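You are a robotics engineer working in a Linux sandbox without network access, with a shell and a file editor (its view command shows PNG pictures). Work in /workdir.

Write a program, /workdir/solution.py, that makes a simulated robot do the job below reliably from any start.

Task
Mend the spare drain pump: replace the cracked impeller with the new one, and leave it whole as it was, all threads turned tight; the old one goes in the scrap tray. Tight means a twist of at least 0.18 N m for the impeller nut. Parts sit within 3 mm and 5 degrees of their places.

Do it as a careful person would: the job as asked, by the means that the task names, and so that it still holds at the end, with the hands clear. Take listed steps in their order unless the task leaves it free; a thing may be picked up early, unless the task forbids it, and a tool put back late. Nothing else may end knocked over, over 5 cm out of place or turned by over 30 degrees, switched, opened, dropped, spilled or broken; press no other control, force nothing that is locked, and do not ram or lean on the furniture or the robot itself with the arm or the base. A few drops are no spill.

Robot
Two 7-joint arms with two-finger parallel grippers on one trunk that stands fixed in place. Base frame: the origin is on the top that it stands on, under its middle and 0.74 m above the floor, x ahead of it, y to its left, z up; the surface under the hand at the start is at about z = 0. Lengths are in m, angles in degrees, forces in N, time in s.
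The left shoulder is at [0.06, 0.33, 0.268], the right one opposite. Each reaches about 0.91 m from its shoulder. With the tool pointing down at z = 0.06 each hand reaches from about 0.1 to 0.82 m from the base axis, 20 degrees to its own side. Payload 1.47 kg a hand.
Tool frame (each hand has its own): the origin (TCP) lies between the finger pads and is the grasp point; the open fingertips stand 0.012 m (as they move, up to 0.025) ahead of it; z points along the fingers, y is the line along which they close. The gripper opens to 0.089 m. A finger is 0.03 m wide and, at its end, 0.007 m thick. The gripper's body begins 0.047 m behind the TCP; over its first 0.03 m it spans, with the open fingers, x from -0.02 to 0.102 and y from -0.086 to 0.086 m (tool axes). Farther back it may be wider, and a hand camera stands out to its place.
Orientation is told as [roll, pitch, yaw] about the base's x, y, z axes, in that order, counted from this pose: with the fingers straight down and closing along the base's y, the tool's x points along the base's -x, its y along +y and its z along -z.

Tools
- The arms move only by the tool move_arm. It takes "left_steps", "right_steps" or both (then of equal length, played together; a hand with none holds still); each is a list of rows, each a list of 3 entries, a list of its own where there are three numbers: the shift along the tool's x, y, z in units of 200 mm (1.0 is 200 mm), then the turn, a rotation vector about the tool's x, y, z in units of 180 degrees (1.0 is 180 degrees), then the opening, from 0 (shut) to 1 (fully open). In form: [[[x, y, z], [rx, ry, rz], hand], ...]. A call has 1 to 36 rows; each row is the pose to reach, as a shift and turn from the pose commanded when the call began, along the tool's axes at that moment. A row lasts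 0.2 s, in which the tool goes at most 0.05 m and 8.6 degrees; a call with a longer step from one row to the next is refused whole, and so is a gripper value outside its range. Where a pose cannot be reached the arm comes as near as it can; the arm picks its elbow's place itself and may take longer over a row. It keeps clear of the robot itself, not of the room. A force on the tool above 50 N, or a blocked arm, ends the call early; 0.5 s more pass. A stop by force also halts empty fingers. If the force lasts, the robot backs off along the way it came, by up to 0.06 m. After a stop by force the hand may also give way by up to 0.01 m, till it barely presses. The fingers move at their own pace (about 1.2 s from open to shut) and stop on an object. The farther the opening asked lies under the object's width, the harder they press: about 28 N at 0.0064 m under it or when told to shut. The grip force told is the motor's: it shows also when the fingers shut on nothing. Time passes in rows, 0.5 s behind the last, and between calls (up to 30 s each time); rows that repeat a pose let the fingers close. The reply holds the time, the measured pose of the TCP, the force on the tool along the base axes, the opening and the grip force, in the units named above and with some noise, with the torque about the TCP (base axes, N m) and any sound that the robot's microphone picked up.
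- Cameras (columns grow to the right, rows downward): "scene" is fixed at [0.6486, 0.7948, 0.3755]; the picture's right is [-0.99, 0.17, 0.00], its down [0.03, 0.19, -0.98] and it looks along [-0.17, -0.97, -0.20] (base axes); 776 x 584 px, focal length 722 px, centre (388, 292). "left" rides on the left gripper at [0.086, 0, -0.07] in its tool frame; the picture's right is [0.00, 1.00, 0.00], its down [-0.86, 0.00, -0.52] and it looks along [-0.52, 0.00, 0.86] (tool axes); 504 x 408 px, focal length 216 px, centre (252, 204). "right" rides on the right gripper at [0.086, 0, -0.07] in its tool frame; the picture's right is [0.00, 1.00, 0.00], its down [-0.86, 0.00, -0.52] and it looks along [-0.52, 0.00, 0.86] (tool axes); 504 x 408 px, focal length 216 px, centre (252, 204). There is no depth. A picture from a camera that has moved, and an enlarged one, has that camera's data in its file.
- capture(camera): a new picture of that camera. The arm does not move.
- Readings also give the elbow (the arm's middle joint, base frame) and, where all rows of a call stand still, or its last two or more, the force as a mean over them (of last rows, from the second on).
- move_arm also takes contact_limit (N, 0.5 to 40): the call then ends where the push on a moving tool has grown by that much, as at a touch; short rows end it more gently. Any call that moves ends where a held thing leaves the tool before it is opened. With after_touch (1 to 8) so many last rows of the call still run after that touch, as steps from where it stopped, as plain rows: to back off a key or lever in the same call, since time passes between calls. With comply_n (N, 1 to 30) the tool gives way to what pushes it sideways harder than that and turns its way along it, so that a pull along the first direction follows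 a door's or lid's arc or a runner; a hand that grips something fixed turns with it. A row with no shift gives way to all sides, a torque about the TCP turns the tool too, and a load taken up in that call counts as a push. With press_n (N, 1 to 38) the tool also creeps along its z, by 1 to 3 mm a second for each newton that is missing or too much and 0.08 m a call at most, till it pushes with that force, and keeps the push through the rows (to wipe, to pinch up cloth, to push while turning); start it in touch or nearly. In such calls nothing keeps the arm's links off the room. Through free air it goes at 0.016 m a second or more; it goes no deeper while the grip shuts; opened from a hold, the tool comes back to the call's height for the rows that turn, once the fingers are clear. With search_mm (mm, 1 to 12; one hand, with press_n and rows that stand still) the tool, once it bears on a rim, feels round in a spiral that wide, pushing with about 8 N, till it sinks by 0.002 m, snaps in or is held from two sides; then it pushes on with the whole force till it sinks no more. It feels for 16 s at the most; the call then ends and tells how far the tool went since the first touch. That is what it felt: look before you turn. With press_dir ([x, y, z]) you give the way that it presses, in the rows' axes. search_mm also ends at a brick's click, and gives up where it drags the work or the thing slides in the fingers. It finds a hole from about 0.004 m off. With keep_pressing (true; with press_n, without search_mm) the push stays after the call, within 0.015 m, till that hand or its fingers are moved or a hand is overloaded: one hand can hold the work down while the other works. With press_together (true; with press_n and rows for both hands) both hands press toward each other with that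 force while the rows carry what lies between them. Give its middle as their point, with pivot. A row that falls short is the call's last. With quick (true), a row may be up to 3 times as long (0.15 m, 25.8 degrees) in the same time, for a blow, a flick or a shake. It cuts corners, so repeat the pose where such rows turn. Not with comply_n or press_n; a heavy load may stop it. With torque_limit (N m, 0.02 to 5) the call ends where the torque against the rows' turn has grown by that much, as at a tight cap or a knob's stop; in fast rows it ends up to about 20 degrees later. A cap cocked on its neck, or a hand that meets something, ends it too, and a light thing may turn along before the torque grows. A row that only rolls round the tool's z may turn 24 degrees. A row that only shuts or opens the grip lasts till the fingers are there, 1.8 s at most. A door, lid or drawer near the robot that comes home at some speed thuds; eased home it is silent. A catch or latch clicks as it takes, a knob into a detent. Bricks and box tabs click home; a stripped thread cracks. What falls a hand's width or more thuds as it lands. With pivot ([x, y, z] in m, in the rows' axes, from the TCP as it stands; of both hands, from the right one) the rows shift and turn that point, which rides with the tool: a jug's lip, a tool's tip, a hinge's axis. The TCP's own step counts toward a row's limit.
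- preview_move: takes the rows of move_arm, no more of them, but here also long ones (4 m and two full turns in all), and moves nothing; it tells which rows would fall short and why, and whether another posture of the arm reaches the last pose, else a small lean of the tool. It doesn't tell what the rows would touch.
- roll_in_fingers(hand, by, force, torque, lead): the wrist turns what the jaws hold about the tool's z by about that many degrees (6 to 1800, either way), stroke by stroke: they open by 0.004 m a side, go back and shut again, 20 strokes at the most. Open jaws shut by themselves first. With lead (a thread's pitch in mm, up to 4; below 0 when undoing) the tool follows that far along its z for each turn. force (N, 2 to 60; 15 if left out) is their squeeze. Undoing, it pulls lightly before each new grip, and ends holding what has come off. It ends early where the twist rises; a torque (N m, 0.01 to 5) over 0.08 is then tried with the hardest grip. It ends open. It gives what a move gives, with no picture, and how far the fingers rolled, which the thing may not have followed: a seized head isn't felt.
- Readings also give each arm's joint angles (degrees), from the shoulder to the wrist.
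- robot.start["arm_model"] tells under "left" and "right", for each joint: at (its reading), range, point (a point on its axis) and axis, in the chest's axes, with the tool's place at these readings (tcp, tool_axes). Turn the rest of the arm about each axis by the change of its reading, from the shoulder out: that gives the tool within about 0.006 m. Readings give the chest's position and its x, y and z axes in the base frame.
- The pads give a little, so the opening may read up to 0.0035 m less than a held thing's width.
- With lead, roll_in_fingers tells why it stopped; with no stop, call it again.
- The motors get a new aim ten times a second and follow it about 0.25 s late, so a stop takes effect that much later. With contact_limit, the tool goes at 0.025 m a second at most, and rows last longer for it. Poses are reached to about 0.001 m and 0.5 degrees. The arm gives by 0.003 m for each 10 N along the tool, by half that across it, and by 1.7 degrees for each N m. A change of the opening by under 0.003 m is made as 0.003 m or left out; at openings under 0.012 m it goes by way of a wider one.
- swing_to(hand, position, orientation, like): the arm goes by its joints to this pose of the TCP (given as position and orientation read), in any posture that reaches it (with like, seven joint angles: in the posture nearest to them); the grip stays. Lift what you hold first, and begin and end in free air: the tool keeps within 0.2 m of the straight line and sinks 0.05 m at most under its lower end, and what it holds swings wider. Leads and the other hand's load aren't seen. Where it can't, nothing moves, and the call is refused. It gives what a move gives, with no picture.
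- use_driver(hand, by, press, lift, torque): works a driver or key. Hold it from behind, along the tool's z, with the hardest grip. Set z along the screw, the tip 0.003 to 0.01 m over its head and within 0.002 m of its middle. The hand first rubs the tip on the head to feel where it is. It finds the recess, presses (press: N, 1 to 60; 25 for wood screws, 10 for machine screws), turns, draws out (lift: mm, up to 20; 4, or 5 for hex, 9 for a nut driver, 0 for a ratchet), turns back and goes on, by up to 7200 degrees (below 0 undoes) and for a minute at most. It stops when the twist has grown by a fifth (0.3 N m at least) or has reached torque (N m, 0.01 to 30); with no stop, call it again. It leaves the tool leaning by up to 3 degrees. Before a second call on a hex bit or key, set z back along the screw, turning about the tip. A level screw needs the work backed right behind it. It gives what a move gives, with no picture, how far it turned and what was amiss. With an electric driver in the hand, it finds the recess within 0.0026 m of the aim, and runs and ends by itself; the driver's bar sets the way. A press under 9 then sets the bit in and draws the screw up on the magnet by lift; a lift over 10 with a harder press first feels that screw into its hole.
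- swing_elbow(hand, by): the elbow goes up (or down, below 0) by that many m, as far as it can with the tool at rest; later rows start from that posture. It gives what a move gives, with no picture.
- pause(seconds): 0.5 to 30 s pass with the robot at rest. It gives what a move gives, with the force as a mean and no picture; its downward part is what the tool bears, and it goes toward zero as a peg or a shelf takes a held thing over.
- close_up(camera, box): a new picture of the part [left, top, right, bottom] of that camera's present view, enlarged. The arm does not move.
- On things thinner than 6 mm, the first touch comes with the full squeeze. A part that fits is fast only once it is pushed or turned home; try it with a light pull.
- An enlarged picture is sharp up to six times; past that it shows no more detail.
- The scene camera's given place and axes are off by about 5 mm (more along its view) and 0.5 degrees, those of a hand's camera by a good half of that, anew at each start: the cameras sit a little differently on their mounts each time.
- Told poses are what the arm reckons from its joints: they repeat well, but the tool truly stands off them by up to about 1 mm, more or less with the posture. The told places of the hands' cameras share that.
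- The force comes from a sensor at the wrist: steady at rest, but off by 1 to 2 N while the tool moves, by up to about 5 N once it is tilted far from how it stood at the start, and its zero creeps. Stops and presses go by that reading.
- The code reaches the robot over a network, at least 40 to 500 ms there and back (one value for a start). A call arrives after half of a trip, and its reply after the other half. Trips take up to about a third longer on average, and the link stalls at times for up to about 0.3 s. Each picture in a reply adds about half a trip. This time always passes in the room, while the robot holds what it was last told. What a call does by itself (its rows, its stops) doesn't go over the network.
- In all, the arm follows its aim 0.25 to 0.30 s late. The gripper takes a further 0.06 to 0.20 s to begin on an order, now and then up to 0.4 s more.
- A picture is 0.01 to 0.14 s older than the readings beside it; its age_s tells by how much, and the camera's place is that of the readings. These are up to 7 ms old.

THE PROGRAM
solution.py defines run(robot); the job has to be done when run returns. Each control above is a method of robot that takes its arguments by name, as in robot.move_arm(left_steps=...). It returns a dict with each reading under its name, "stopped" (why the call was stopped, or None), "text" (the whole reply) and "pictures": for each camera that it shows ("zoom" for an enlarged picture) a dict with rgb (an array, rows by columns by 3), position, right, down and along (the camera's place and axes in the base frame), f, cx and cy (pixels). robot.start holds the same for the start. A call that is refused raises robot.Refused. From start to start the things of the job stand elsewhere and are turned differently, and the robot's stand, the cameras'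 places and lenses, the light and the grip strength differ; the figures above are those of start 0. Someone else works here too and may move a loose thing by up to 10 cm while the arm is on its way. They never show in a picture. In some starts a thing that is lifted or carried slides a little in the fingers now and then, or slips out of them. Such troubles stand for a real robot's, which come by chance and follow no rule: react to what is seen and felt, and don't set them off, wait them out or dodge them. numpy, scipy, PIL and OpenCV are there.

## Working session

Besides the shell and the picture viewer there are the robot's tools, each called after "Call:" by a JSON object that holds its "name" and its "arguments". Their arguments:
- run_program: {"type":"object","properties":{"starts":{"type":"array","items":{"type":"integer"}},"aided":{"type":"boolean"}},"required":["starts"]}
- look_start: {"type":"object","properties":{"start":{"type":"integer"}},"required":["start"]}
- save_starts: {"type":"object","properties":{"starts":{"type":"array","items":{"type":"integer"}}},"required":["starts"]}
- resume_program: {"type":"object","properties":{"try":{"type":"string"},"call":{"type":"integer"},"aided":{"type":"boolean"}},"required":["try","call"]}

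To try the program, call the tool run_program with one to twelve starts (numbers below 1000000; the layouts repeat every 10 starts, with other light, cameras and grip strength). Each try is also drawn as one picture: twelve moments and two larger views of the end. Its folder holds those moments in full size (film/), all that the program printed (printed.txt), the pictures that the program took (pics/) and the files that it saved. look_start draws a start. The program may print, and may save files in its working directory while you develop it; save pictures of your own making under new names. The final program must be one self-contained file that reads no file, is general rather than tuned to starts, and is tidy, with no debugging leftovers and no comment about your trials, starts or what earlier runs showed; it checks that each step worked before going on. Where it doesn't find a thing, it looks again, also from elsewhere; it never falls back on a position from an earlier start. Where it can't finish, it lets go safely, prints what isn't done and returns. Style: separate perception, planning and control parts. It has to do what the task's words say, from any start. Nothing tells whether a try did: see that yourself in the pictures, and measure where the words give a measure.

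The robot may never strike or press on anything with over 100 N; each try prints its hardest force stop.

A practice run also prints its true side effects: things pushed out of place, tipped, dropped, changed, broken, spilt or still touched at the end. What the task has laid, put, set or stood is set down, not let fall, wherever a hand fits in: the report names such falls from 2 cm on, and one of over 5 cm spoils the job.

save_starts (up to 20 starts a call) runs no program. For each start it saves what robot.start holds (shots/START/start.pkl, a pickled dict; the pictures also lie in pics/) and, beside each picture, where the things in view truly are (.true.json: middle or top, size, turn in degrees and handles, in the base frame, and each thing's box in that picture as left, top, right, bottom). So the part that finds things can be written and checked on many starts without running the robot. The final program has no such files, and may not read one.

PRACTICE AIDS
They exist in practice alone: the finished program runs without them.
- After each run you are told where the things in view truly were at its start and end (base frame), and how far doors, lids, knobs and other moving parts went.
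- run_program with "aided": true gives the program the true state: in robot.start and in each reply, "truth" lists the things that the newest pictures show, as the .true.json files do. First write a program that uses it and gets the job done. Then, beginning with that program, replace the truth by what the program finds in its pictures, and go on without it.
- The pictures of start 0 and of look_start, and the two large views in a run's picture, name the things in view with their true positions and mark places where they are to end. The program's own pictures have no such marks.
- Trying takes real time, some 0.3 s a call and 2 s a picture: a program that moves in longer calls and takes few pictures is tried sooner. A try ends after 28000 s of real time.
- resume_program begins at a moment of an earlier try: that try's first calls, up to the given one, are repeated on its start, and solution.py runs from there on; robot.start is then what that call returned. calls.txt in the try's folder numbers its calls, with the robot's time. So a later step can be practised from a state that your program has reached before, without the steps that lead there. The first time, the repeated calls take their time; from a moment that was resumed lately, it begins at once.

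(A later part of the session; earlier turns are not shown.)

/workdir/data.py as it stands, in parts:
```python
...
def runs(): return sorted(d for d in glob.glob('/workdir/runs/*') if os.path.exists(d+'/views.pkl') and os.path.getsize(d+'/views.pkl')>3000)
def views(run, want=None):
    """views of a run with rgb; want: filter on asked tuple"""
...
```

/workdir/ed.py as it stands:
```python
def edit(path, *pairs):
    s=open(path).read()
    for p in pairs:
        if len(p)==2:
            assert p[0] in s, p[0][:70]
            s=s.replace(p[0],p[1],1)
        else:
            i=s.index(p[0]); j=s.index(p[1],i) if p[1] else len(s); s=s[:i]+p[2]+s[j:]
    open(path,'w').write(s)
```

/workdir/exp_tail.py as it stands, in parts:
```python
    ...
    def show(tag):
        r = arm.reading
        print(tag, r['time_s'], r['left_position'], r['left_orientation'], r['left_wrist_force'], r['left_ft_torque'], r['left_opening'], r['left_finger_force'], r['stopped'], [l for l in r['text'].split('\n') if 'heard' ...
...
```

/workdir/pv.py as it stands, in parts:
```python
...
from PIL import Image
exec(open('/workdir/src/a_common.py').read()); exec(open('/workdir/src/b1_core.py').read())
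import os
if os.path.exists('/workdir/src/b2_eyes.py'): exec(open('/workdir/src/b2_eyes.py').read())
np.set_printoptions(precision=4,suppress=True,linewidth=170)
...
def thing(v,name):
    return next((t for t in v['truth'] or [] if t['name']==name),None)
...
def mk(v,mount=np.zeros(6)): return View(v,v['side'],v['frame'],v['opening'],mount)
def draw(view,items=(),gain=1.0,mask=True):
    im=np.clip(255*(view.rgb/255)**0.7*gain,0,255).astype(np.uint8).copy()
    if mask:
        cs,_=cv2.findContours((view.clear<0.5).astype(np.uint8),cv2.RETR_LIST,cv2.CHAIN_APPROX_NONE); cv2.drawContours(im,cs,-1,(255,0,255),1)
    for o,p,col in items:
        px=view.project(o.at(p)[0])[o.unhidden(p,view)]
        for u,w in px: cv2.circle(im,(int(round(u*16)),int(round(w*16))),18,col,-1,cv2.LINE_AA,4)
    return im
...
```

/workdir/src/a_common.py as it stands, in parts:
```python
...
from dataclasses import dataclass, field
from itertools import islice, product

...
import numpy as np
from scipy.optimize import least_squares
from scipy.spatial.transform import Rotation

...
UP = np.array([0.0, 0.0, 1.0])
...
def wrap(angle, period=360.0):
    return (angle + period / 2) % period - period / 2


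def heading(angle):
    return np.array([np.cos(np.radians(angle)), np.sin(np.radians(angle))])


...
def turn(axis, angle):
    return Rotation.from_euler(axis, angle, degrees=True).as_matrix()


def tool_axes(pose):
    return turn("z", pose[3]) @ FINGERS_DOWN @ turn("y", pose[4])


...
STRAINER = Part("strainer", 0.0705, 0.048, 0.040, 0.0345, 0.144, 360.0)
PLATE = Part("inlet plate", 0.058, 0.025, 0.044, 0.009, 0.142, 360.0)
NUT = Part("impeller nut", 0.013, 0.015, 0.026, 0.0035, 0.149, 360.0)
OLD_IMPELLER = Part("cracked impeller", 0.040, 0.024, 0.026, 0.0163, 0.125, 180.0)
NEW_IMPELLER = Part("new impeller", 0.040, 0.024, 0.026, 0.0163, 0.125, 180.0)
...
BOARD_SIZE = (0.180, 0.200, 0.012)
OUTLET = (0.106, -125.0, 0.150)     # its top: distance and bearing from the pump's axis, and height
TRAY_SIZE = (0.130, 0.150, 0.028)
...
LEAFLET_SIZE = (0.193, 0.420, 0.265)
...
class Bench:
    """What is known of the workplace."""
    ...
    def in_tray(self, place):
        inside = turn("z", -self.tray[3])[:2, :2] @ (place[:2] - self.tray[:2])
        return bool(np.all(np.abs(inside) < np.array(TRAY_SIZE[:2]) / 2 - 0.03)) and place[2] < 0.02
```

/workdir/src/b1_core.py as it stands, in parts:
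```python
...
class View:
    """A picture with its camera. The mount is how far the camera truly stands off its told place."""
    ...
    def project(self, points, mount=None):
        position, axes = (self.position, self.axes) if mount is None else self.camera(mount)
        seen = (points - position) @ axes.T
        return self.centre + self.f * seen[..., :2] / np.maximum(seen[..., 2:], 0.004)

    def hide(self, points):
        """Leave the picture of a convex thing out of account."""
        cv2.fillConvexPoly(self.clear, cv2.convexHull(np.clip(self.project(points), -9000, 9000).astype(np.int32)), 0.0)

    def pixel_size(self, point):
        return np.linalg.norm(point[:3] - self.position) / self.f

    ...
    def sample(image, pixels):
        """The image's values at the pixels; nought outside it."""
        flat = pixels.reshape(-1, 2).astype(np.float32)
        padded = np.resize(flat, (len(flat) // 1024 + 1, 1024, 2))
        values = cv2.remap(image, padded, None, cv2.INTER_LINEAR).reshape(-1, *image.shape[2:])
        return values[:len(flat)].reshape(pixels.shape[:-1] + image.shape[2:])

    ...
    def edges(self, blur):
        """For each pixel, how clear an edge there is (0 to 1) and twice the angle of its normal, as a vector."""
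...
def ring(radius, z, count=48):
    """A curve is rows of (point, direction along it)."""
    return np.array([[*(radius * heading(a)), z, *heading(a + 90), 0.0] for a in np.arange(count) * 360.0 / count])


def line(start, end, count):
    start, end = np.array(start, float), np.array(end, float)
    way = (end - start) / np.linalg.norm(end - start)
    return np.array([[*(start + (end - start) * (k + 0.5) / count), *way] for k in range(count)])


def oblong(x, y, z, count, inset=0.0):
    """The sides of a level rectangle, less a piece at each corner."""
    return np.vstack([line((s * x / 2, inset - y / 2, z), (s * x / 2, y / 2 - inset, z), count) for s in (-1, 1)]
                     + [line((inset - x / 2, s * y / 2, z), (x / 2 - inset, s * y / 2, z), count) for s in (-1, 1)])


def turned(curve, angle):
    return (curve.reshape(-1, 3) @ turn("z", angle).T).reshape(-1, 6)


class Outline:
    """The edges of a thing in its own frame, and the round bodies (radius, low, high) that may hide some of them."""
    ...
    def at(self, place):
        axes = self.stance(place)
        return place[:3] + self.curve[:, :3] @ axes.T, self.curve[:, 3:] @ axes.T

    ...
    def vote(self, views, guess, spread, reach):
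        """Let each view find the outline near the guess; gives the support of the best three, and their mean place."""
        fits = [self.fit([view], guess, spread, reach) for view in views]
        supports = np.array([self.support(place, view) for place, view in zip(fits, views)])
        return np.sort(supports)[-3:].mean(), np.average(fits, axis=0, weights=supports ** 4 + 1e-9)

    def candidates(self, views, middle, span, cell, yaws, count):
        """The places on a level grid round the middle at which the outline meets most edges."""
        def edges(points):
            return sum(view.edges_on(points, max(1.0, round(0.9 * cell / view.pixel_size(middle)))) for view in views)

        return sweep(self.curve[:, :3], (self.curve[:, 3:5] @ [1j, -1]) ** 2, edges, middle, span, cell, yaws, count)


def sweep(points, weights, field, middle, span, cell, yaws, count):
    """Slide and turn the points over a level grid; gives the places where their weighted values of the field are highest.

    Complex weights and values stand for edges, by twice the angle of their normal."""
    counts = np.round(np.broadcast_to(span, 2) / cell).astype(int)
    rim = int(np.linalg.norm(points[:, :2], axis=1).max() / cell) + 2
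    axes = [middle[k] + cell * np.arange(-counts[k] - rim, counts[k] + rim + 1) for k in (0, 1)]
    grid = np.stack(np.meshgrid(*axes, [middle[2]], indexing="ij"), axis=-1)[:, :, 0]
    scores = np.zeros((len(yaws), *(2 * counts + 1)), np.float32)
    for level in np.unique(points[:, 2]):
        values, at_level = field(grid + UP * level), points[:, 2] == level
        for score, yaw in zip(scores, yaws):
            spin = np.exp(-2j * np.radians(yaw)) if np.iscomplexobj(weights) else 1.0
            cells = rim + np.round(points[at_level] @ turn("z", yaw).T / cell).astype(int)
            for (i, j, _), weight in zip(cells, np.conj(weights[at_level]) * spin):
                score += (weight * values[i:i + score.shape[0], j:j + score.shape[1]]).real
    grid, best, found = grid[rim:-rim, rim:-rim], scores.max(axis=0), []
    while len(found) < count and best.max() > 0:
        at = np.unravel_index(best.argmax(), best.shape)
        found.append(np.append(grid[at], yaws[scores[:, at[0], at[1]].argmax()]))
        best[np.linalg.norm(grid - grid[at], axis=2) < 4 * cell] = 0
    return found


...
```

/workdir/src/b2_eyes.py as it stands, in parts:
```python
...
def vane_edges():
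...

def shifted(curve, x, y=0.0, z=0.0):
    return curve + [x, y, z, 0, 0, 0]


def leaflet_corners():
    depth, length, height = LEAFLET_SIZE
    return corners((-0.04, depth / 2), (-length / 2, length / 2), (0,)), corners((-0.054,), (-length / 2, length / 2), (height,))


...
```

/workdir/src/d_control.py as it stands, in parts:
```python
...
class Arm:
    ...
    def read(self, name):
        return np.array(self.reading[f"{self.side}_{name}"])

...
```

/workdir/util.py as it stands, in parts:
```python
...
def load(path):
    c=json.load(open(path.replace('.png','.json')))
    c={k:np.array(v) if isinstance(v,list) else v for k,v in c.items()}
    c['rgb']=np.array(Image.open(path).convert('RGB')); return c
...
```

```bash
cd /workdir && python3 - <<'E'
s=open('src/b2_eyes.py').read()
s=s[:s.index('def leaflet_corners')]+'''def column_points(place, radius, height):
    return place[:3] + np.vstack([ring(radius, z, 12)[:, :3] for z in (0, height)])


def leaflet_sheet(margin, count=12):
    """Points round the leaflet's slanting sheet, so far outside its edges."""
    depth, length, height = LEAFLET_SIZE
    foot, top = np.array([depth / 2, 0, 0]), np.array([-0.054, 0, height])
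    slope = np.linalg.norm(top - foot)
    return (foot + top) / 2 + oblong(slope + 2 * margin, length + 2 * margin, 0, count)[:, :2] @ [(top - foot) / slope, [0, 1, 0]]


def mean_colours(views, points):
    colours = np.array([view.colours(points) for view in views])
    return np.nansum(colours, axis=0) / np.maximum(np.isfinite(colours).sum(axis=0), 1e-9)


def best_bearing(views, middle, distance, hue):
    """The bearing from the middle at which the colour has most of a hue, and how much that is."""
    angles = np.arange(0.0, 360.0, 1.5)
    amounts = mean_colours(views, middle[:3] + distance * np.column_stack([*heading(angles), 0 * angles])) @ hue
    amounts = uniform_filter1d(amounts, 11, mode="wrap")
    return angles[amounts.argmax()], amounts.max()


RED, BLUE, PALE = np.array([[1.0, -0.8, 0.0], [-1.0, -1.0, 0.0], [-1.5, -2.5, 1.0]])
SHADE_FREE = np.array([[4.0, 4.0, 1.0], [4.0, -4.0, 0.0]]).T     # two measures of a colour that shadows hardly change

TAB = shifted(oblong(0.0105, 0.0204, 0.0052, 5, 0.001), 0.0598)
HUB_HOLE = oblong(0.0084, 0.0124, 0.0243, 7, 0.0008)
IMPELLER_OUTLINE = Outline([ring(0.040, 0.004), ring(0.0129, 0.0237, 30), vane_edges(), HUB_HOLE], [(0.0129, 0, 0.0237)])
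OUTLINES = {STRAINER: Outline([ring(0.0702, 0.0311, 72), ring(0.0192, 0.0477, 36), ring(0.0201, 0.0328, 24)], [(0.020, 0.031, 0.0477)]),
            PLATE: Outline([ring(0.0576, 0.005, 60), ring(0.0177, 0.0252, 36), ring(0.0215, 0.0251, 24), TAB], [(0.022, 0, 0.025)]),
            NUT: Outline([ring(0.0033, 0.0151, 24), ring(0.0121, 0.0151, 30), ring(0.0128, 0.014, 30)]),
            OLD_IMPELLER: IMPELLER_OUTLINE, NEW_IMPELLER: IMPELLER_OUTLINE}
TRAY_OUTLINE = Outline([oblong(0.129, 0.149, TRAY_SIZE[2], 14, 0.008)])
BENCH_MIDDLE, BENCH_SPAN = np.array([0.34, 0.0, 0.0]), (0.46, 0.6)
MOUNT_SPREAD = np.array([0.003, 0.003, 0.003, 0.005, 0.005, 0.005])
ROUGH = np.array([0.005, 0.005, 0.002, 4.0])


def has_colour_of(part, place, views):
    face = ring(0.65 * part.radius, part.height if part is NUT else min(part.boss, 0.032) / 2, 24)[:, :3]
    colours = np.concatenate([view.colours(place[:3] + face) for view in views])
    if np.isnan(colours).all():
        return False
    red, yellow, light = np.nanmedian(colours, axis=0)
    return {STRAINER: abs(red) < 0.25 and abs(yellow) < 0.25 and light < 5.2,
            PLATE: abs(red) < 0.25 and abs(yellow) < 0.3,
            NUT: yellow > 0.4 or light > 5.4,
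            OLD_IMPELLER: red - yellow / 2 > 0.08,
            NEW_IMPELLER: red - yellow / 2 < 0.08 and yellow > 0.0}[part]


class Eyes:
    """Finds the things in the hand cameras' pictures, and notes them on the bench."""

    def __init__(self, bench):
        self.bench = bench
        self.mounts = {side: np.zeros(6) for side in ("left", "right")}
        self.sightings = []

    def view(self, picture, side, frame, opening):
        return View(picture, side, frame, opening, self.mounts[side])

    # ---- the workplace

    def survey(self, views):
        """Find what the job needs; false if some of it does not show."""
        bench = self.bench
        bench.pump = self.find_pump(views)
        if bench.pump is None:
            return False
        bench.leaflet = self.find_leaflet(views)
        for view in views:
            self.hide_furniture(view)
        bench.tray = self.best_tray(views, BENCH_MIDDLE, BENCH_SPAN, np.arange(0.0, 180.0, 5.0))
        outline = OUTLINES[NEW_IMPELLER]
        votes = [outline.vote(views, place, ROUGH, 0.005)
                 for place in outline.candidates(views, BENCH_MIDDLE, BENCH_SPAN, 0.003, np.arange(0.0, 60.0, 10.0), 6)]
        impeller = best_of([vote for vote in votes if has_colour_of(NEW_IMPELLER, vote[1], views)], 0.5)
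        if bench.tray is None or impeller is None:
            return False
        bench.places[NEW_IMPELLER] = impeller * [1, 1, 0, 1]
        bench.room = self.find_room(views)
        return True

    def find_pump(self, views):
        """The strainer gives its axis, and the blue outlet the way that it faces."""
        outline, votes = OUTLINES[STRAINER], []
        for place in outline.candidates(views, BENCH_MIDDLE + UP * STRAINER.seat, BENCH_SPAN, 0.005, [0.0], 4):
            support, place = outline.vote(views, place, ROUGH, 0.008)
            angle, blueness = best_bearing(views, [*place[:2], OUTLET[2]], OUTLET[0], BLUE)
            votes.append((support * (blueness > 0.04), np.array([*place[:2], 0.0, angle - OUTLET[1]])))
        return best_of(votes, 0.45)

    def find_leaflet(self, views):
        """Its paper is paler than what shows round it."""
        def paleness(points):
            return np.clip(mean_colours(views, points) @ PALE, 3.8, 5.2)

        border = np.vstack([leaflet_sheet(-0.008), leaflet_sheet(0.012)])
        weights = np.repeat([2.0, -2.0], len(border) // 2) / len(border)
        places = sweep(border, weights, paleness, BENCH_MIDDLE, BENCH_SPAN, 0.007, np.arange(0.0, 360.0, 3.0), 1)
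        return best_of([(weights @ paleness(place[:3] + border @ turn("z", place[3]).T), place) for place in places], 0.2)

    def hide_furniture(self, view, with_pump=True):
        if with_pump:
            view.hide(column_points(self.bench.pump, 0.075, 0.176))
        if self.bench.leaflet is not None:
            view.hide(self.bench.leaflet[:3] + leaflet_sheet(0.008, 30) @ turn("z", self.bench.leaflet[3]).T)

    def best_tray(self, views, middle, span, yaws):
        cell = 0.005 if len(views) > 1 else 0.002
        places = [place for some in np.array_split(yaws, 2) for place in TRAY_OUTLINE.candidates(views, middle, span, cell, some, 4)]
        return best_of([TRAY_OUTLINE.vote(views, place, ROUGH, 0.005) for place in places], 0.5)

    def find_tray(self, view):
        """See, from above its known place, where the tray stands by now."""
        tray = self.bench.tray
        self.hide_furniture(view)
        place = self.best_tray([view], tray, 0.12, tray[3] + np.arange(-45.0, 135.0, 3.0))
        if place is not None:
            self.bench.tray = place * [1, 1, 0, 1]

    def find_room(self, views):
        """The bare top is what looks like the top round the tray and the new impeller."""
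        cell = 0.005
        axes = [BENCH_MIDDLE[k] + np.arange(-BENCH_SPAN[k], BENCH_SPAN[k], cell) for k in (0, 1)]
        grid = np.stack(np.meshgrid(*axes, [0.0], indexing="ij"), axis=-1)[:, :, 0]
        known = np.vstack([self.bench.tray[:3] + ring(0.12, 0)[:, :3], self.bench.places[NEW_IMPELLER][:3] + ring(0.06, 0)[:, :3]])
        votes = np.zeros(grid.shape[:2])
        for side in self.mounts:
            own = [view for view in views if view.side == side]
            usual = np.nanmedian(np.vstack([view.colours(known) for view in own] + [[0.05, 0.04, 4.6]]) @ SHADE_FREE, axis=0)
            for view in own:
                unlike = np.abs(view.colours(grid) @ SHADE_FREE - usual).max(axis=2)
                votes += 1.0 * (unlike < 0.5) - 0.7 * (unlike > 0.5)
        bare = cv2.medianBlur((votes > 0).astype(np.uint8), 3)
        room = cell * cv2.distanceTransform(np.pad(bare, 1), cv2.DIST_L2, 5)[1:-1, 1:-1]
        return np.dstack([grid[..., :2], room])[::3, ::3].reshape(-1, 3)


def best_of(votes, least):
    """The place with the most support, if that is enough."""
    support, place = max(votes, key=lambda vote: vote[0], default=(0.0, None))
    return place if support > least else None
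'''
open('src/b2_eyes.py','w').write(s)
from ed import edit
edit('src/a_common.py',('from scipy.optimize import least_squares\n','from scipy.ndimage import uniform_filter1d\n'))
E
cat > t9.py <<'E'
from pv import *
import time,sys
ims=[]
_b=best_of
def best_of(votes,least):
    v=sorted(votes,key=lambda x:-x[0]); log.append('/'.join(f'{s:.2f}' for s in [v[0][0]]+[s for s,p in v if np.linalg.norm(p[:2]-v[0][1][:2])>0.02 or abs(wrap(p[3]-v[0][1][3],180))>45][:1]) if v else '-'); return _b(votes,least)
import pv; pv.best_of=best_of
for r in data.runs()[4:]:
    V=data.views(r,lambda a:a[0]=='survey'); e=Eyes(Bench()); vs=[e.view(v,v['side'],v['frame'],v['opening']) for v in V]
    A=data.pickle.load(open(r+'/views.pkl','rb')); log=[]
    def err(name,p,per):
        t=next((thing(v,name) for v in A if thing(v,name)),None)
        return 'None' if p is None else f"{np.linalg.norm(p[:2]-t['centre'][:2])*1000:.0f}mm {wrap(p[3]-t['yaw']+90,per):.0f}d"
    t0=time.time(); ok=e.survey(vs); b=e.bench
    print(r[-2:],ok,'pump',err('pump strainer',b.pump,360),'leaf',err('drain pump leaflet',b.leaflet,180),'tray',err('scrap tray',b.tray,180),'imp',err('new impeller',b.places.get(NEW_IMPELLER),1),log,f'{time.time()-t0:.0f}s',flush=True)
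    if ok:
        n=len(np.unique(b.room[:,0])); R=b.room[:,2].reshape(n,-1)[::-1,::-1]
        ims.append(cv2.resize(cv2.applyColorMap(np.where(R>0,60+R*1500,0).clip(0,255).astype(np.uint8),cv2.COLORMAP_VIRIDIS)[...,::-1].copy(),None,fx=4,fy=4,interpolation=0))
grid(ims,cols=6,labels=[r[-2:] for r in data.runs()[4:]])
E
time python3 t9.py
```

```text
t0 True pump 2mm -2d leaf 5mm 0d tray 4mm -0d imp 1mm -0d ['0.75/0.34', '0.63', '0.92/0.79', '0.73/0.42'] 4s
t1 True pump 3mm -4d leaf 7mm 1d tray 5mm -1d imp 4mm -0d ['0.78/0.00', '0.82', '0.74/0.66', '0.71/0.42'] 4s
t2 True pump 1mm -7d leaf 1mm -1d tray 14mm 89d imp 1mm 0d ['0.78/0.36', '0.51', '0.70/0.70', '0.72/0.30'] 4s
t3 True pump 6mm -4d leaf 1mm -1d tray 6mm -1d imp 5mm 0d ['0.63/0.33', '0.66', '0.71/0.57', '0.61/0.44'] 4s
t4 True pump 6mm -13d leaf 5mm 1d tray 6mm 0d imp 13mm 0d ['0.66/0.38', '0.52', '0.72/0.67', '0.63/0.25'] 4s
t5 True pump 1mm -4d leaf 1mm -1d tray 6mm 1d imp 6mm 0d ['0.72/0.34', '0.69', '0.74/0.72', '0.58/0.58'] 4s
t6 True pump 3mm -6d leaf 5mm 0d tray 3mm -0d imp 1mm -0d ['0.81/0.00', '0.72', '0.89/0.83', '0.71/0.29'] 4s
t7 True pump 1mm -4d leaf 1mm -1d tray 5mm -2d imp 4mm -0d ['0.72/0.00', '0.58', '0.76/0.71', '0.69/0.26'] 4s
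t8 True pump 2mm -2d leaf 3mm 0d tray 3mm -0d imp 2mm 0d ['0.75/0.33', '0.61', '0.77/0.74', '0.72/0.24'] 4s
t9 True pump 2mm -7d leaf 4mm -1d tray 9mm 0d imp 5mm -0d ['0.76/0.00', '0.75', '0.71/0.71', '0.64/0.37'] 4s
10 True pump 1mm -1d leaf 5mm 0d tray 14mm 90d imp 1mm 0d ['0.76/0.00', '0.54', '0.78/0.76', '0.71'] 4s
11 True pump 1mm -1d leaf 6mm 1d tray 1mm -1d imp 2mm -0d ['0.73/0.00', '0.77', '0.73/0.68', '0.68/0.27'] 4s
22 True pump 1mm -4d leaf 7mm -1d tray 3mm -0d imp 1mm 0d ['0.75/0.00', '0.60', '0.86/0.71', '0.66/0.44'] 4s
24 True pump 3mm -8d leaf 6mm 1d tray 4mm 0d imp 5mm 0d ['0.79/0.30', '0.41', '0.81/0.78', '0.67/0.31'] 4s
25 True pump 4mm -6d leaf 6mm -1d tray 2mm -0d imp 5mm -0d ['0.77/0.00', '0.60', '0.83/0.71', '0.71/0.28'] 4s
26 True pump 3mm -4d leaf 6mm 0d tray 5mm -0d imp 4mm -0d ['0.71/0.30', '0.74', '0.81/0.71', '0.70/0.29'] 4s
27 True pump 0mm -6d leaf 1mm -1d tray 1mm -1d imp 2mm 0d ['0.69/0.00', '0.69', '0.74/0.71', '0.64/0.43'] 3s
28 True pump 1mm -7d leaf 3mm 0d tray 3mm -0d imp 4mm 0d ['0.80/0.32', '0.56', '0.77/0.72', '0.71/0.26'] 3s
29 True pump 1mm -2d leaf 4mm -1d tray 2mm -1d imp 2mm 0d ['0.72/0.00', '0.79', '0.77/0.76', '0.66/0.26'] 3s
30 True pump 2mm -1d leaf 3mm -3d tray 2mm -0d imp 2mm -0d ['0.73/0.00', '0.45', '0.79/0.76', '0.67/0.27'] 3s
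31 True pump 2mm -2d leaf 1mm 1d tray 1mm -2d imp 4mm -0d ['0.79/0.32', '0.80', '0.72/0.67', '0.62/0.35'] 4s
32 True pump 2mm -4d leaf 1mm -1d tray 4mm -1d imp 5mm 0d ['0.74/0.00', '0.62', '0.86/0.77', '0.65/0.28'] 4s
33 True pump 4mm -2d leaf 1mm -1d tray 1mm -1d imp 6mm 0d ['0.73/0.33', '0.69', '0.85/0.66', '0.68/0.48'] 4s
34 True pump 3mm -7d leaf 2mm 1d tray 16mm -90d imp 2mm -0d ['0.74/0.00', '0.64', '0.73/0.70', '0.66/0.27'] 4s
real	1m32.403s
user	1m32.856s
sys	0m0.569s
```

View /workdir/pics/s1.png

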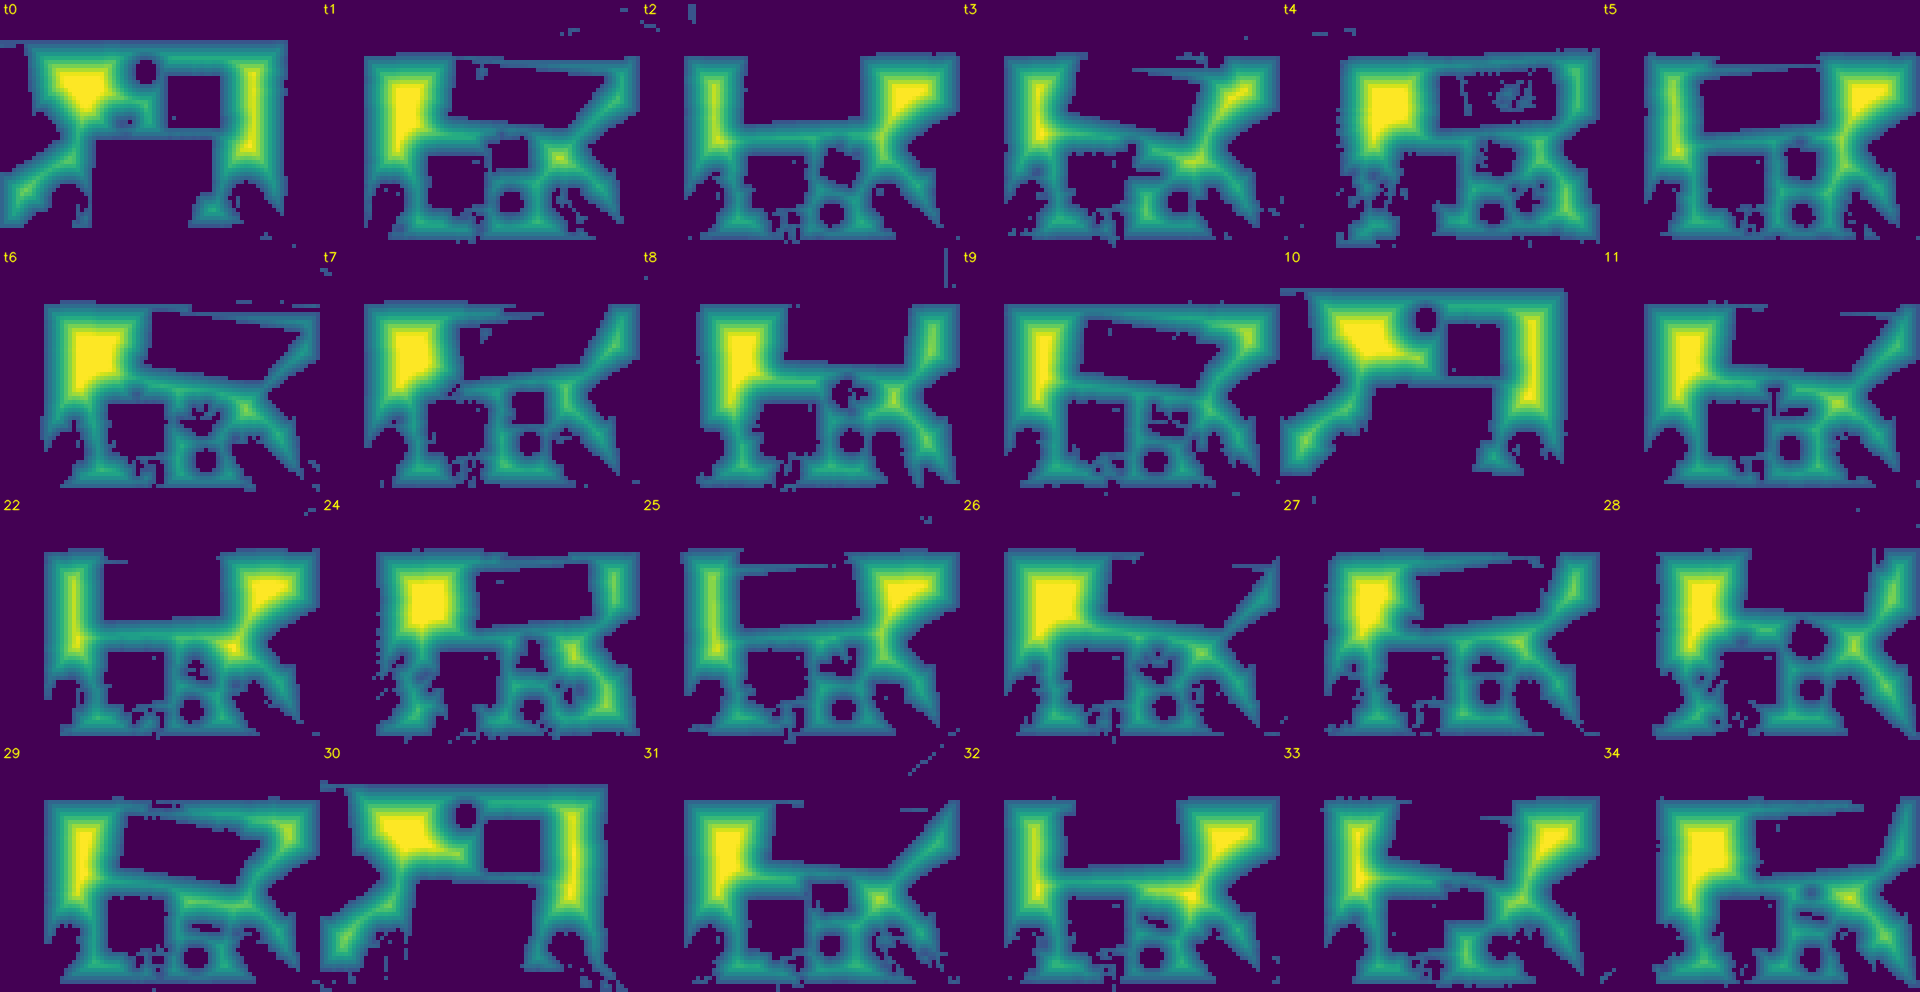

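```bash
cd /workdir && python3 - <<'E'
from ed import edit
edit('src/b1_core.py',
('''gives the support of the best three, and their mean place."""''','''gives the support of the better half, and their mean place."""'''),
('np.sort(supports)[-3:].mean()','np.sort(supports)[len(views) // 2:][-4:].mean()'),
('''def turned(curve''','''def shifted(curve, x, y=0.0, z=0.0):
    return curve + [x, y, z, 0, 0, 0]


def turned(curve'''))
edit('src/b2_eyes.py',
('def shifted(','def column_points','''def tray_rim():
    depth, length, radius = 0.129, 0.149, 0.011
    bends = ring(radius, TRAY_SIZE[2], 16)
    bends[:, :2] += np.sign(bends[:, :2] + 1e-9) * [depth / 2 - radius, length / 2 - radius]
    return [oblong(depth, length, TRAY_SIZE[2], 12, radius), bends]


'''),
('TRAY_OUTLINE = Outline([oblong(0.129, 0.149, TRAY_SIZE[2], 14, 0.008)])','TRAY_OUTLINE = Outline(tray_rim())\nBOARD_OUTLINE = Outline([oblong(*BOARD_SIZE, 16)], [(0.07, 0.02, 0.17)])'),
('''        return best_of(votes, 0.45)
''','''        pump = best_of(votes, 0.4)
        if pump is not None:
            turns = [BOARD_OUTLINE.vote(views, pump + [0, 0, 0, angle], ROUGH, 0.006) for angle in (-10, -5, 0, 5, 10, 15)]
            pump[3] = best_of(turns, -1.0)[3]
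        return pump
'''),
('''        bare = cv2''','''        for place, size in ((self.bench.tray, TRAY_SIZE), (self.bench.pump, BOARD_SIZE)):
            votes[is_within(grid, place, size)] = 0
        bare = cv2'''))
edit('src/a_common.py',
('''def tool_axes(pose)''','''def is_within(points, place, size, margin=0.0):
    """Whether points lie over the footprint of a box, grown by the margin."""
    inside = (points[..., :2] - place[:2]) @ turn("z", place[3])[:2, :2]
    return np.all(np.abs(inside) < np.array(size[:2]) / 2 + margin, axis=-1)


def tool_axes(pose)'''),
('''        inside = turn("z", -self.tray[3])''',None,'''        return is_within(place, self.tray, TRAY_SIZE, -0.03) and place[2] < 0.02
'''))
E
python3 t9.py | cut -c1-140
```

```text
t0 True pump 2mm 0d leaf 5mm 0d tray 5mm -0d imp 1mm -0d ['0.74/0.32', '0.83', '0.63', '0.78/0.74', '0.72/0.41'] 4s
t1 True pump 3mm 1d leaf 7mm 1d tray 5mm -2d imp 4mm -0d ['0.77/0.00', '0.70', '0.82', '0.66/0.59', '0.70/0.40'] 4s
t2 True pump 1mm -1d leaf 1mm -1d tray 2mm -1d imp 1mm 0d ['0.75/0.34', '0.68', '0.51', '0.74/0.67', '0.67/0.29'] 4s
t3 True pump 6mm 0d leaf 1mm -1d tray 6mm -1d imp 5mm 0d ['0.57/0.33', '0.63', '0.66', '0.68/0.56', '0.59/0.43'] 4s
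t4 True pump 6mm 1d leaf 5mm 1d tray 6mm 0d imp 13mm 0d ['0.60/0.34', '0.56', '0.52', '0.66/0.59', '0.60/0.24'] 4s
t5 True pump 1mm 0d leaf 1mm -1d tray 6mm 1d imp 6mm 0d ['0.71/0.32', '0.67', '0.69', '0.68/0.63', '0.56/0.53'] 4s
t6 True pump 3mm 0d leaf 5mm 0d tray 3mm -0d imp 1mm -0d ['0.80/0.00', '0.77', '0.72', '0.81/0.65', '0.70/0.28'] 4s
t7 True pump 1mm 0d leaf 1mm -1d tray 4mm 1d imp 4mm -0d ['0.70/0.00', '0.72', '0.58', '0.69/0.63', '0.68/0.25'] 4s
t8 True pump 2mm -0d leaf 3mm 0d tray 3mm -0d imp 2mm 0d ['0.73/0.31', '0.71', '0.61', '0.79/0.67', '0.72/0.24'] 4s
t9 True pump 2mm -0d leaf 4mm -1d tray 9mm 0d imp 5mm -0d ['0.75/0.00', '0.72', '0.75', '0.67/0.64', '0.55/0.33'] 4s
10 True pump 1mm -0d leaf 5mm 0d tray 3mm -0d imp 1mm 0d ['0.76/0.00', '0.86', '0.54', '0.72/0.71', '0.71'] 4s
11 True pump 1mm -0d leaf 6mm 1d tray 1mm 1d imp 2mm -0d ['0.72/0.00', '0.79', '0.77', '0.71/0.60', '0.66/0.26'] 4s
22 True pump 1mm 1d leaf 7mm -1d tray 3mm -0d imp 1mm 0d ['0.73/0.00', '0.71', '0.60', '0.79/0.62', '0.63/0.43'] 4s
24 True pump 3mm 1d leaf 6mm 1d tray 4mm 0d imp 5mm 0d ['0.78/0.29', '0.65', '0.41', '0.75/0.66', '0.63/0.28'] 4s
25 True pump 4mm 0d leaf 6mm -1d tray 2mm 0d imp 5mm -0d ['0.76/0.00', '0.73', '0.60', '0.81/0.61', '0.70/0.28'] 4s
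26 True pump 3mm -0d leaf 6mm 0d tray 5mm 1d imp 4mm -0d ['0.70/0.30', '0.73', '0.74', '0.74/0.65', '0.68/0.28'] 4s
27 True pump 0mm 0d leaf 1mm -1d tray 2mm 1d imp 2mm 0d ['0.68/0.00', '0.78', '0.69', '0.73/0.62', '0.63/0.40'] 4s
28 True pump 1mm -0d leaf 3mm 0d tray 3mm 1d imp 4mm 0d ['0.78/0.31', '0.74', '0.56', '0.73/0.67', '0.67/0.25'] 4s
29 True pump 1mm -1d leaf 4mm -1d tray 1mm 1d imp 2mm 0d ['0.72/0.00', '0.74', '0.79', '0.66/0.66', '0.65/0.26'] 4s
30 True pump 2mm -0d leaf 3mm -3d tray 30mm 90d imp 2mm -0d ['0.73/0.00', '0.83', '0.45', '0.74/0.72', '0.66/0.27'] 4s
31 True pump 2mm 1d leaf 1mm 1d tray 5mm 1d imp 4mm -0d ['0.79/0.30', '0.62', '0.80', '0.63/0.57', '0.57/0.34'] 4s
32 True pump 2mm 0d leaf 1mm -1d tray 4mm -1d imp 5mm 0d ['0.73/0.00', '0.73', '0.62', '0.75/0.67', '0.58/0.26'] 4s
33 True pump 4mm 1d leaf 1mm -1d tray 2mm -1d imp 6mm 0d ['0.71/0.32', '0.66', '0.69', '0.81/0.63', '0.62/0.47'] 4s
34 True pump 3mm 1d leaf 2mm 1d tray 5mm 0d imp 2mm -0d ['0.73/0.00', '0.69', '0.64', '0.70/0.69', '0.62/0.27'] 4s
```

```bash
cd /workdir && python3 - <<'E'
from ed import edit
edit('src/b2_eyes.py',
('''        return best_of([TRAY_OUTLINE.vote(views, place, ROUGH, 0.005) for place in places], 0.5)
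''','''        votes = [TRAY_OUTLINE.vote(views, place, ROUGH, 0.005) for place in places]
        border = np.vstack([oblong(*np.add(TRAY_SIZE, [margin, margin, 0]), 12)[:, :3] for margin in (-0.01, 0.016)])
        return best_of([(support + 0.5 * paler_by(views, border, place), place) for support, place in votes if support > 0.45], 0.5)
'''),
('''        """Its paper is paler than what shows round it."""''','''    def hide_furniture''','''        """Its paper is paler than what shows round it."""
        border = np.vstack([leaflet_sheet(-0.008), leaflet_sheet(0.012)])
        places = sweep(border, np.repeat([1.0, -1.0], len(border) // 2), partial(paleness, views),
                       BENCH_MIDDLE, BENCH_SPAN, 0.007, np.arange(0.0, 360.0, 3.0), 1)
        return best_of([(paler_by(views, border, place), place) for place in places], 0.2)

'''),
('''def best_bearing''','''def paleness(views, points):
    return np.clip(mean_colours(views, points) @ PALE, 3.8, 5.2)


def paler_by(views, border, place):
    """How much paler the first half of a thing's border points looks than the second."""
    inner, outer = paleness(views, place[:3] + border @ turn("z", place[3]).T).reshape(2, -1)
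    return float(np.mean(inner - outer))


def best_bearing'''))
edit('src/a_common.py',('from itertools','from functools import partial\nfrom itertools'))
E
python3 t9.py | awk '{print $1,$9,$10,$11,$(NF-2)}' | tr '\n' '|'
```

```text
t0 tray 32mm 90d '0.91/0.84',|t1 tray 36mm -90d '0.79/0.74',|t2 tray 10mm 89d '0.90/0.82',|t3 tray 15mm 89d '0.78/0.72',|t4 tray 6mm 90d '0.80/0.73',|t5 tray 10mm -89d '0.86/0.77',|t6 tray 18mm 89d '0.93/0.87',|t7 tray 9mm 88d '0.75/0.74',|t8 tray 33mm -90d '0.81/0.79',|t9 tray 8mm 89d '0.85/0.83',|10 tray 32mm 88d '0.85/0.74',|11 tray 1mm 1d '0.78/0.73',|22 tray 3mm -0d '0.93/0.91',|24 tray 12mm -90d '0.85/0.80',|25 tray 2mm 0d '0.98/0.84',|26 tray 15mm 90d '1.00/0.82',|27 tray 2mm 1d '0.87/0.78',|28 tray 3mm 1d '0.82/0.80',|29 tray 13mm 89d '0.90/0.78',|30 tray 30mm 90d '0.91/0.78',|31 tray 13mm -89d '0.70/0.67',|32 tray 10mm 90d '1.00/0.88',|33 tray 2mm -1d '0.88/0.83',|34 tray 5mm 0d '0.85/0.84',|
```

```bash
cd /workdir && cat > t1.py <<'E'
from pv import *
ims=[]
for r in ('023_start30','023_start34','023_start29'):
    V=data.views(r,lambda a:a[0] in('survey','tray','locate'))
    t=next(thing(v,'scrap tray') for v in V if thing(v,'scrap tray')); p=np.array([*t['centre'][:2],0,t['yaw']-90.]); n=0
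    for v in V:
        view=mk(v); c=view.project(p[:3]+[0,0,0.02]); h=0.125/view.pixel_size(p)
        if not(0<c[0]<504 and 0<c[1]<408) or view.sample(view.clear,c[None])[0]<0.5: continue
        A=np.array([[150/h,0,150-150/h*c[0]],[0,150/h,150-150/h*c[1]]]); im=cv2.warpAffine(draw(view,mask=False),A,(300,300),flags=cv2.INTER_CUBIC)
        for u in view.project(TRAY_OUTLINE.at(p)[0])@A[:,:2].T+A[:,2]: cv2.circle(im,tuple(int(round(x)) for x in u),1,(0,255,0),-1)
        if n<6: ims.append(im); n+=1
    ims+=[np.zeros((300,300,3),np.uint8)]*(6-n)
grid(ims,cols=6)
E
python3 t1.py
```

```text
(no output)
```

View /workdir/pics/s1.png

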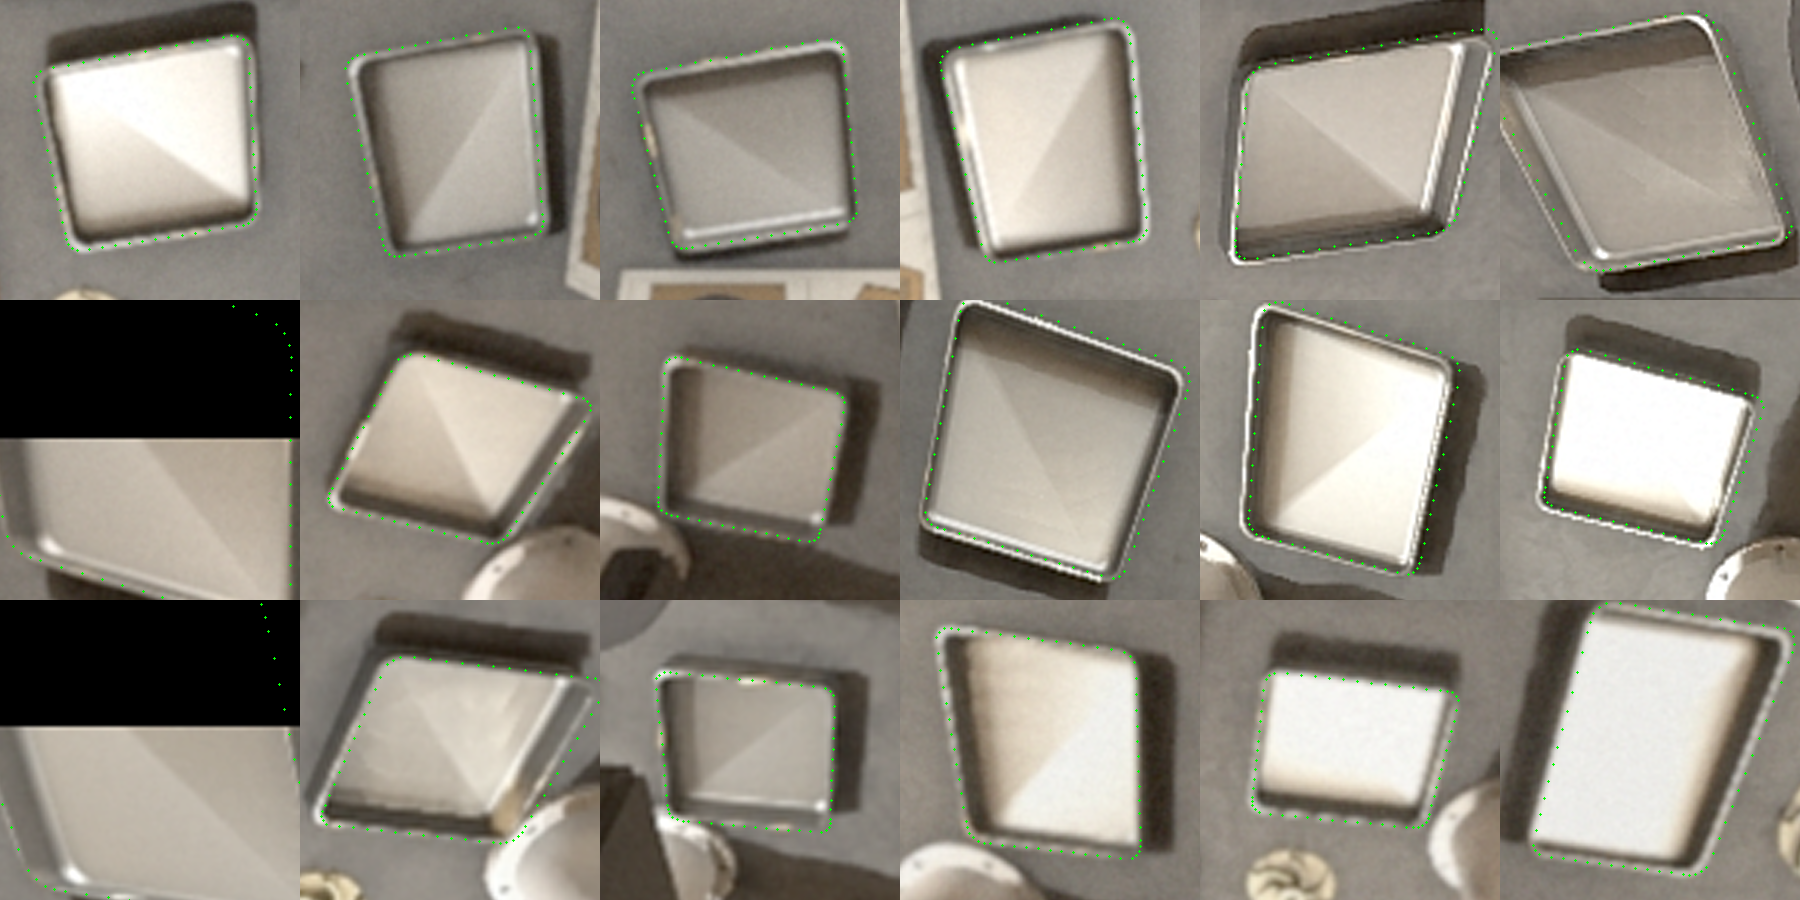

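```bash
cd /workdir && python3 - <<'E'
from ed import edit
edit('src/b2_eyes.py',
('''    def best_tray(''','''    def find_tray''','''    def best_tray(self, views, middle, span):
        """Its rim is a thin, bright line."""
        rim = oblong(0.128, 0.148, TRAY_SIZE[2], 16, 0.004)[:, :3]
        return best_of(sweep(rim, np.full(len(rim), 1 / len(rim)), partial(bright_lines, views),
                             middle, span, 0.0025, np.arange(0.0, 180.0, 2.5), 1), 0.25)

'''),
('self.best_tray(views, BENCH_MIDDLE, BENCH_SPAN, np.arange(0.0, 180.0, 5.0))','self.best_tray(views, BENCH_MIDDLE, BENCH_SPAN)'),
('''        tray = self.bench.tray
        self.hide''','''    def find_room''','''        self.hide_furniture(view)
        place = self.best_tray([view], self.bench.tray, 0.12)
        if place is not None:
            self.bench.tray = place

'''),
('def tray_rim','def column_points',''),
('TRAY_OUTLINE = Outline(tray_rim())\n',''),
('''        """Its paper is paler than what shows round it."""''','''    def hide_furniture''','''        """Its paper is paler than what shows round it."""
        border = np.vstack([leaflet_sheet(-0.008), leaflet_sheet(0.012)])
        weights = np.repeat([2.0, -2.0], len(border) // 2) / len(border)
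        return best_of(sweep(border, weights, partial(paleness, views), BENCH_MIDDLE, BENCH_SPAN, 0.007, np.arange(0.0, 360.0, 3.0), 1), 0.2)

'''),
('def paler_by','def best_bearing','''def bright_lines(views, grid):
    """For each point of a grid, how clearly it lies on or beside a thin, bright line (0 to 1)."""
    total = count = 0.0
    for view in views:
        light = view.colours(grid)[..., 2].astype(np.float32)
        lines = cv2.morphologyEx(np.nan_to_num(light, nan=9.0), cv2.MORPH_TOPHAT, np.ones((4, 4)))
        total = total + cv2.GaussianBlur(cv2.dilate(np.minimum(lines / 0.25, 1) * np.isfinite(light), np.ones((3, 3))), (0, 0), 0.8)
        count = count + np.isfinite(light)
    return total / np.maximum(count, min(len(views), 3))


'''))
edit('src/b1_core.py',
('found.append(np.append(grid[at], yaws[scores[:, at[0], at[1]].argmax()]))','found.append((best[at], np.append(grid[at], yaws[scores[:, at[0], at[1]].argmax()])))'),
('gives the places where their weighted values of the field are highest.','gives the highest weighted sums of the field at them, with their places.'),
('''        return sweep(self.curve[:, :3], (self.curve[:, 3:5] @ [1j, -1]) ** 2, edges, middle, span, cell, yaws, count)''',
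'''        weights = ((self.curve[:, 3:5] @ [1j, -1]) ** 2).astype(np.complex64)
        return [place for _, place in sweep(self.curve[:, :3], weights, edges, middle, span, cell, yaws, count)]'''))
E
sed -i 's/2.5), 1), 0.25)/2.5), 4), 0.25)/' src/b2_eyes.py; python3 t9.py | awk '{print $1,$9,$10,$11,$(NF-2),$NF}' | tr '\n' '|'
```

```text
t0 tray 2mm -2d '0.89/0.59', 4s|t1 tray 20mm 4d '0.74/0.71', 4s|t2 tray 24mm 2d '0.67/0.66', 4s|t3 tray 27mm -1d '0.73/0.63', 4s|t4 tray 28mm -2d '0.74/0.61', 4s|t5 tray 25mm 2d '0.57/0.55', 4s|t6 tray 14mm -2d '0.73/0.69', 4s|t7 tray 25mm 2d '0.73/0.70', 4s|t8 tray 5mm -2d '0.73/0.67', 4s|t9 tray 28mm -0d '0.75/0.68', 4s|10 tray 2mm -2d '0.86', 4s|11 tray 23mm -0d '0.72/0.65', 4s|22 tray 135mm -1d '0.62/0.60', 4s|24 tray 29mm 0d '0.67/0.66', 4s|25 tray 21mm 2d '0.71/0.71', 4s|26 tray 542mm 30d '0.67/0.65', 4s|27 tray 23mm 2d '0.71/0.68', 4s|28 tray 9mm -2d '0.76/0.69', 4s|29 tray 29mm -0d '0.66/0.65', 4s|30 tray 4mm -2d '0.84', 4s|31 tray 23mm -0d '0.74/0.70', 4s|32 tray 131mm 4d '0.60/0.60', 4s|33 tray 23mm -1d '0.75/0.69', 4s|34 tray 542mm 15d '0.70/0.69', 4s|
```

```bash
cd /workdir && sed -i 's/np.ones((4, 4)))/np.ones((5, 5)))/' src/b2_eyes.py && cat > t1.py <<'E'
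from pv import *
ims=[]
for r in data.runs()[4:]:
    V=data.views(r,lambda a:a[0] in('survey',)); vs=[mk(v) for v in V]
    t=next(thing(v,'scrap tray') for v in V if thing(v,'scrap tray')); p=np.array([*t['centre'][:2],0,t['yaw']-90.])
    a=np.arange(-0.12,0.12,0.0025); G=np.stack(np.meshgrid(p[0]+a,p[1]+a,[0.028],indexing='ij'),-1)[:,:,0]
    ims.append(cv2.resize(cv2.applyColorMap((bright_lines(vs,G)*255).astype(np.uint8),cv2.COLORMAP_VIRIDIS)[...,::-1].copy(),None,fx=2,fy=2,interpolation=0))
grid(ims,cols=8)
E
python3 t1.py;  python3 t9.py | awk '{print $1,$9,$10,$11,$(NF-2),$NF}' | tr '\n' '|'; python3 t1.py
```

```text
t0 tray 2mm -2d '0.72/0.48', 4s|t1 tray 3mm -0d '0.61/0.48', 4s|t2 tray 1mm -1d '0.68/0.61', 4s|t3 tray 5mm -1d '0.58', 4s|t4 tray 3mm -2d '0.56/0.45', 4s|t5 tray 1mm -0d '0.48/0.47', 4s|t6 tray 3mm 0d '0.75/0.60', 4s|t7 tray 3mm -0d '0.62/0.49', 4s|t8 tray 2mm 1d '0.74/0.50', 4s|t9 tray 3mm -0d '0.67/0.47', 4s|10 tray 2mm -2d '0.69', 4s|11 tray 1mm -0d '0.58/0.42', 4s|22 tray 4mm -1d '0.55/0.54', 4s|24 tray 3mm -2d '0.60/0.49', 4s|25 tray 2mm 2d '0.72/0.58', 4s|26 tray 4mm 0d '0.63/0.59', 4s|27 tray 1mm 2d '0.56/0.44', 4s|28 tray 2mm 1d '0.74/0.54', 4s|29 tray 2mm -0d '0.57/0.46', 4s|30 tray 1mm -2d '0.64/0.49', 4s|31 tray 1mm -0d '0.65/0.58', 4s|32 tray 2mm -1d '0.60/0.56', 4s|33 tray 3mm -1d '0.65/0.49', 4s|34 tray 0mm 0d '0.61/0.48', 4s|Traceback (most recent call last):
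  File "/workdir/t1.py", line 5, in <module>
    t=next(thing(v,'scrap tray') for v in V if thing(v,'scrap tray')); p=np.array([*t['centre'][:2],0,t['yaw']-90.])
StopIteration
Traceback (most recent call last):
  File "/workdir/t1.py", line 5, in <module>
    t=next(thing(v,'scrap tray') for v in V if thing(v,'scrap tray')); p=np.array([*t['centre'][:2],0,t['yaw']-90.])
StopIteration
```

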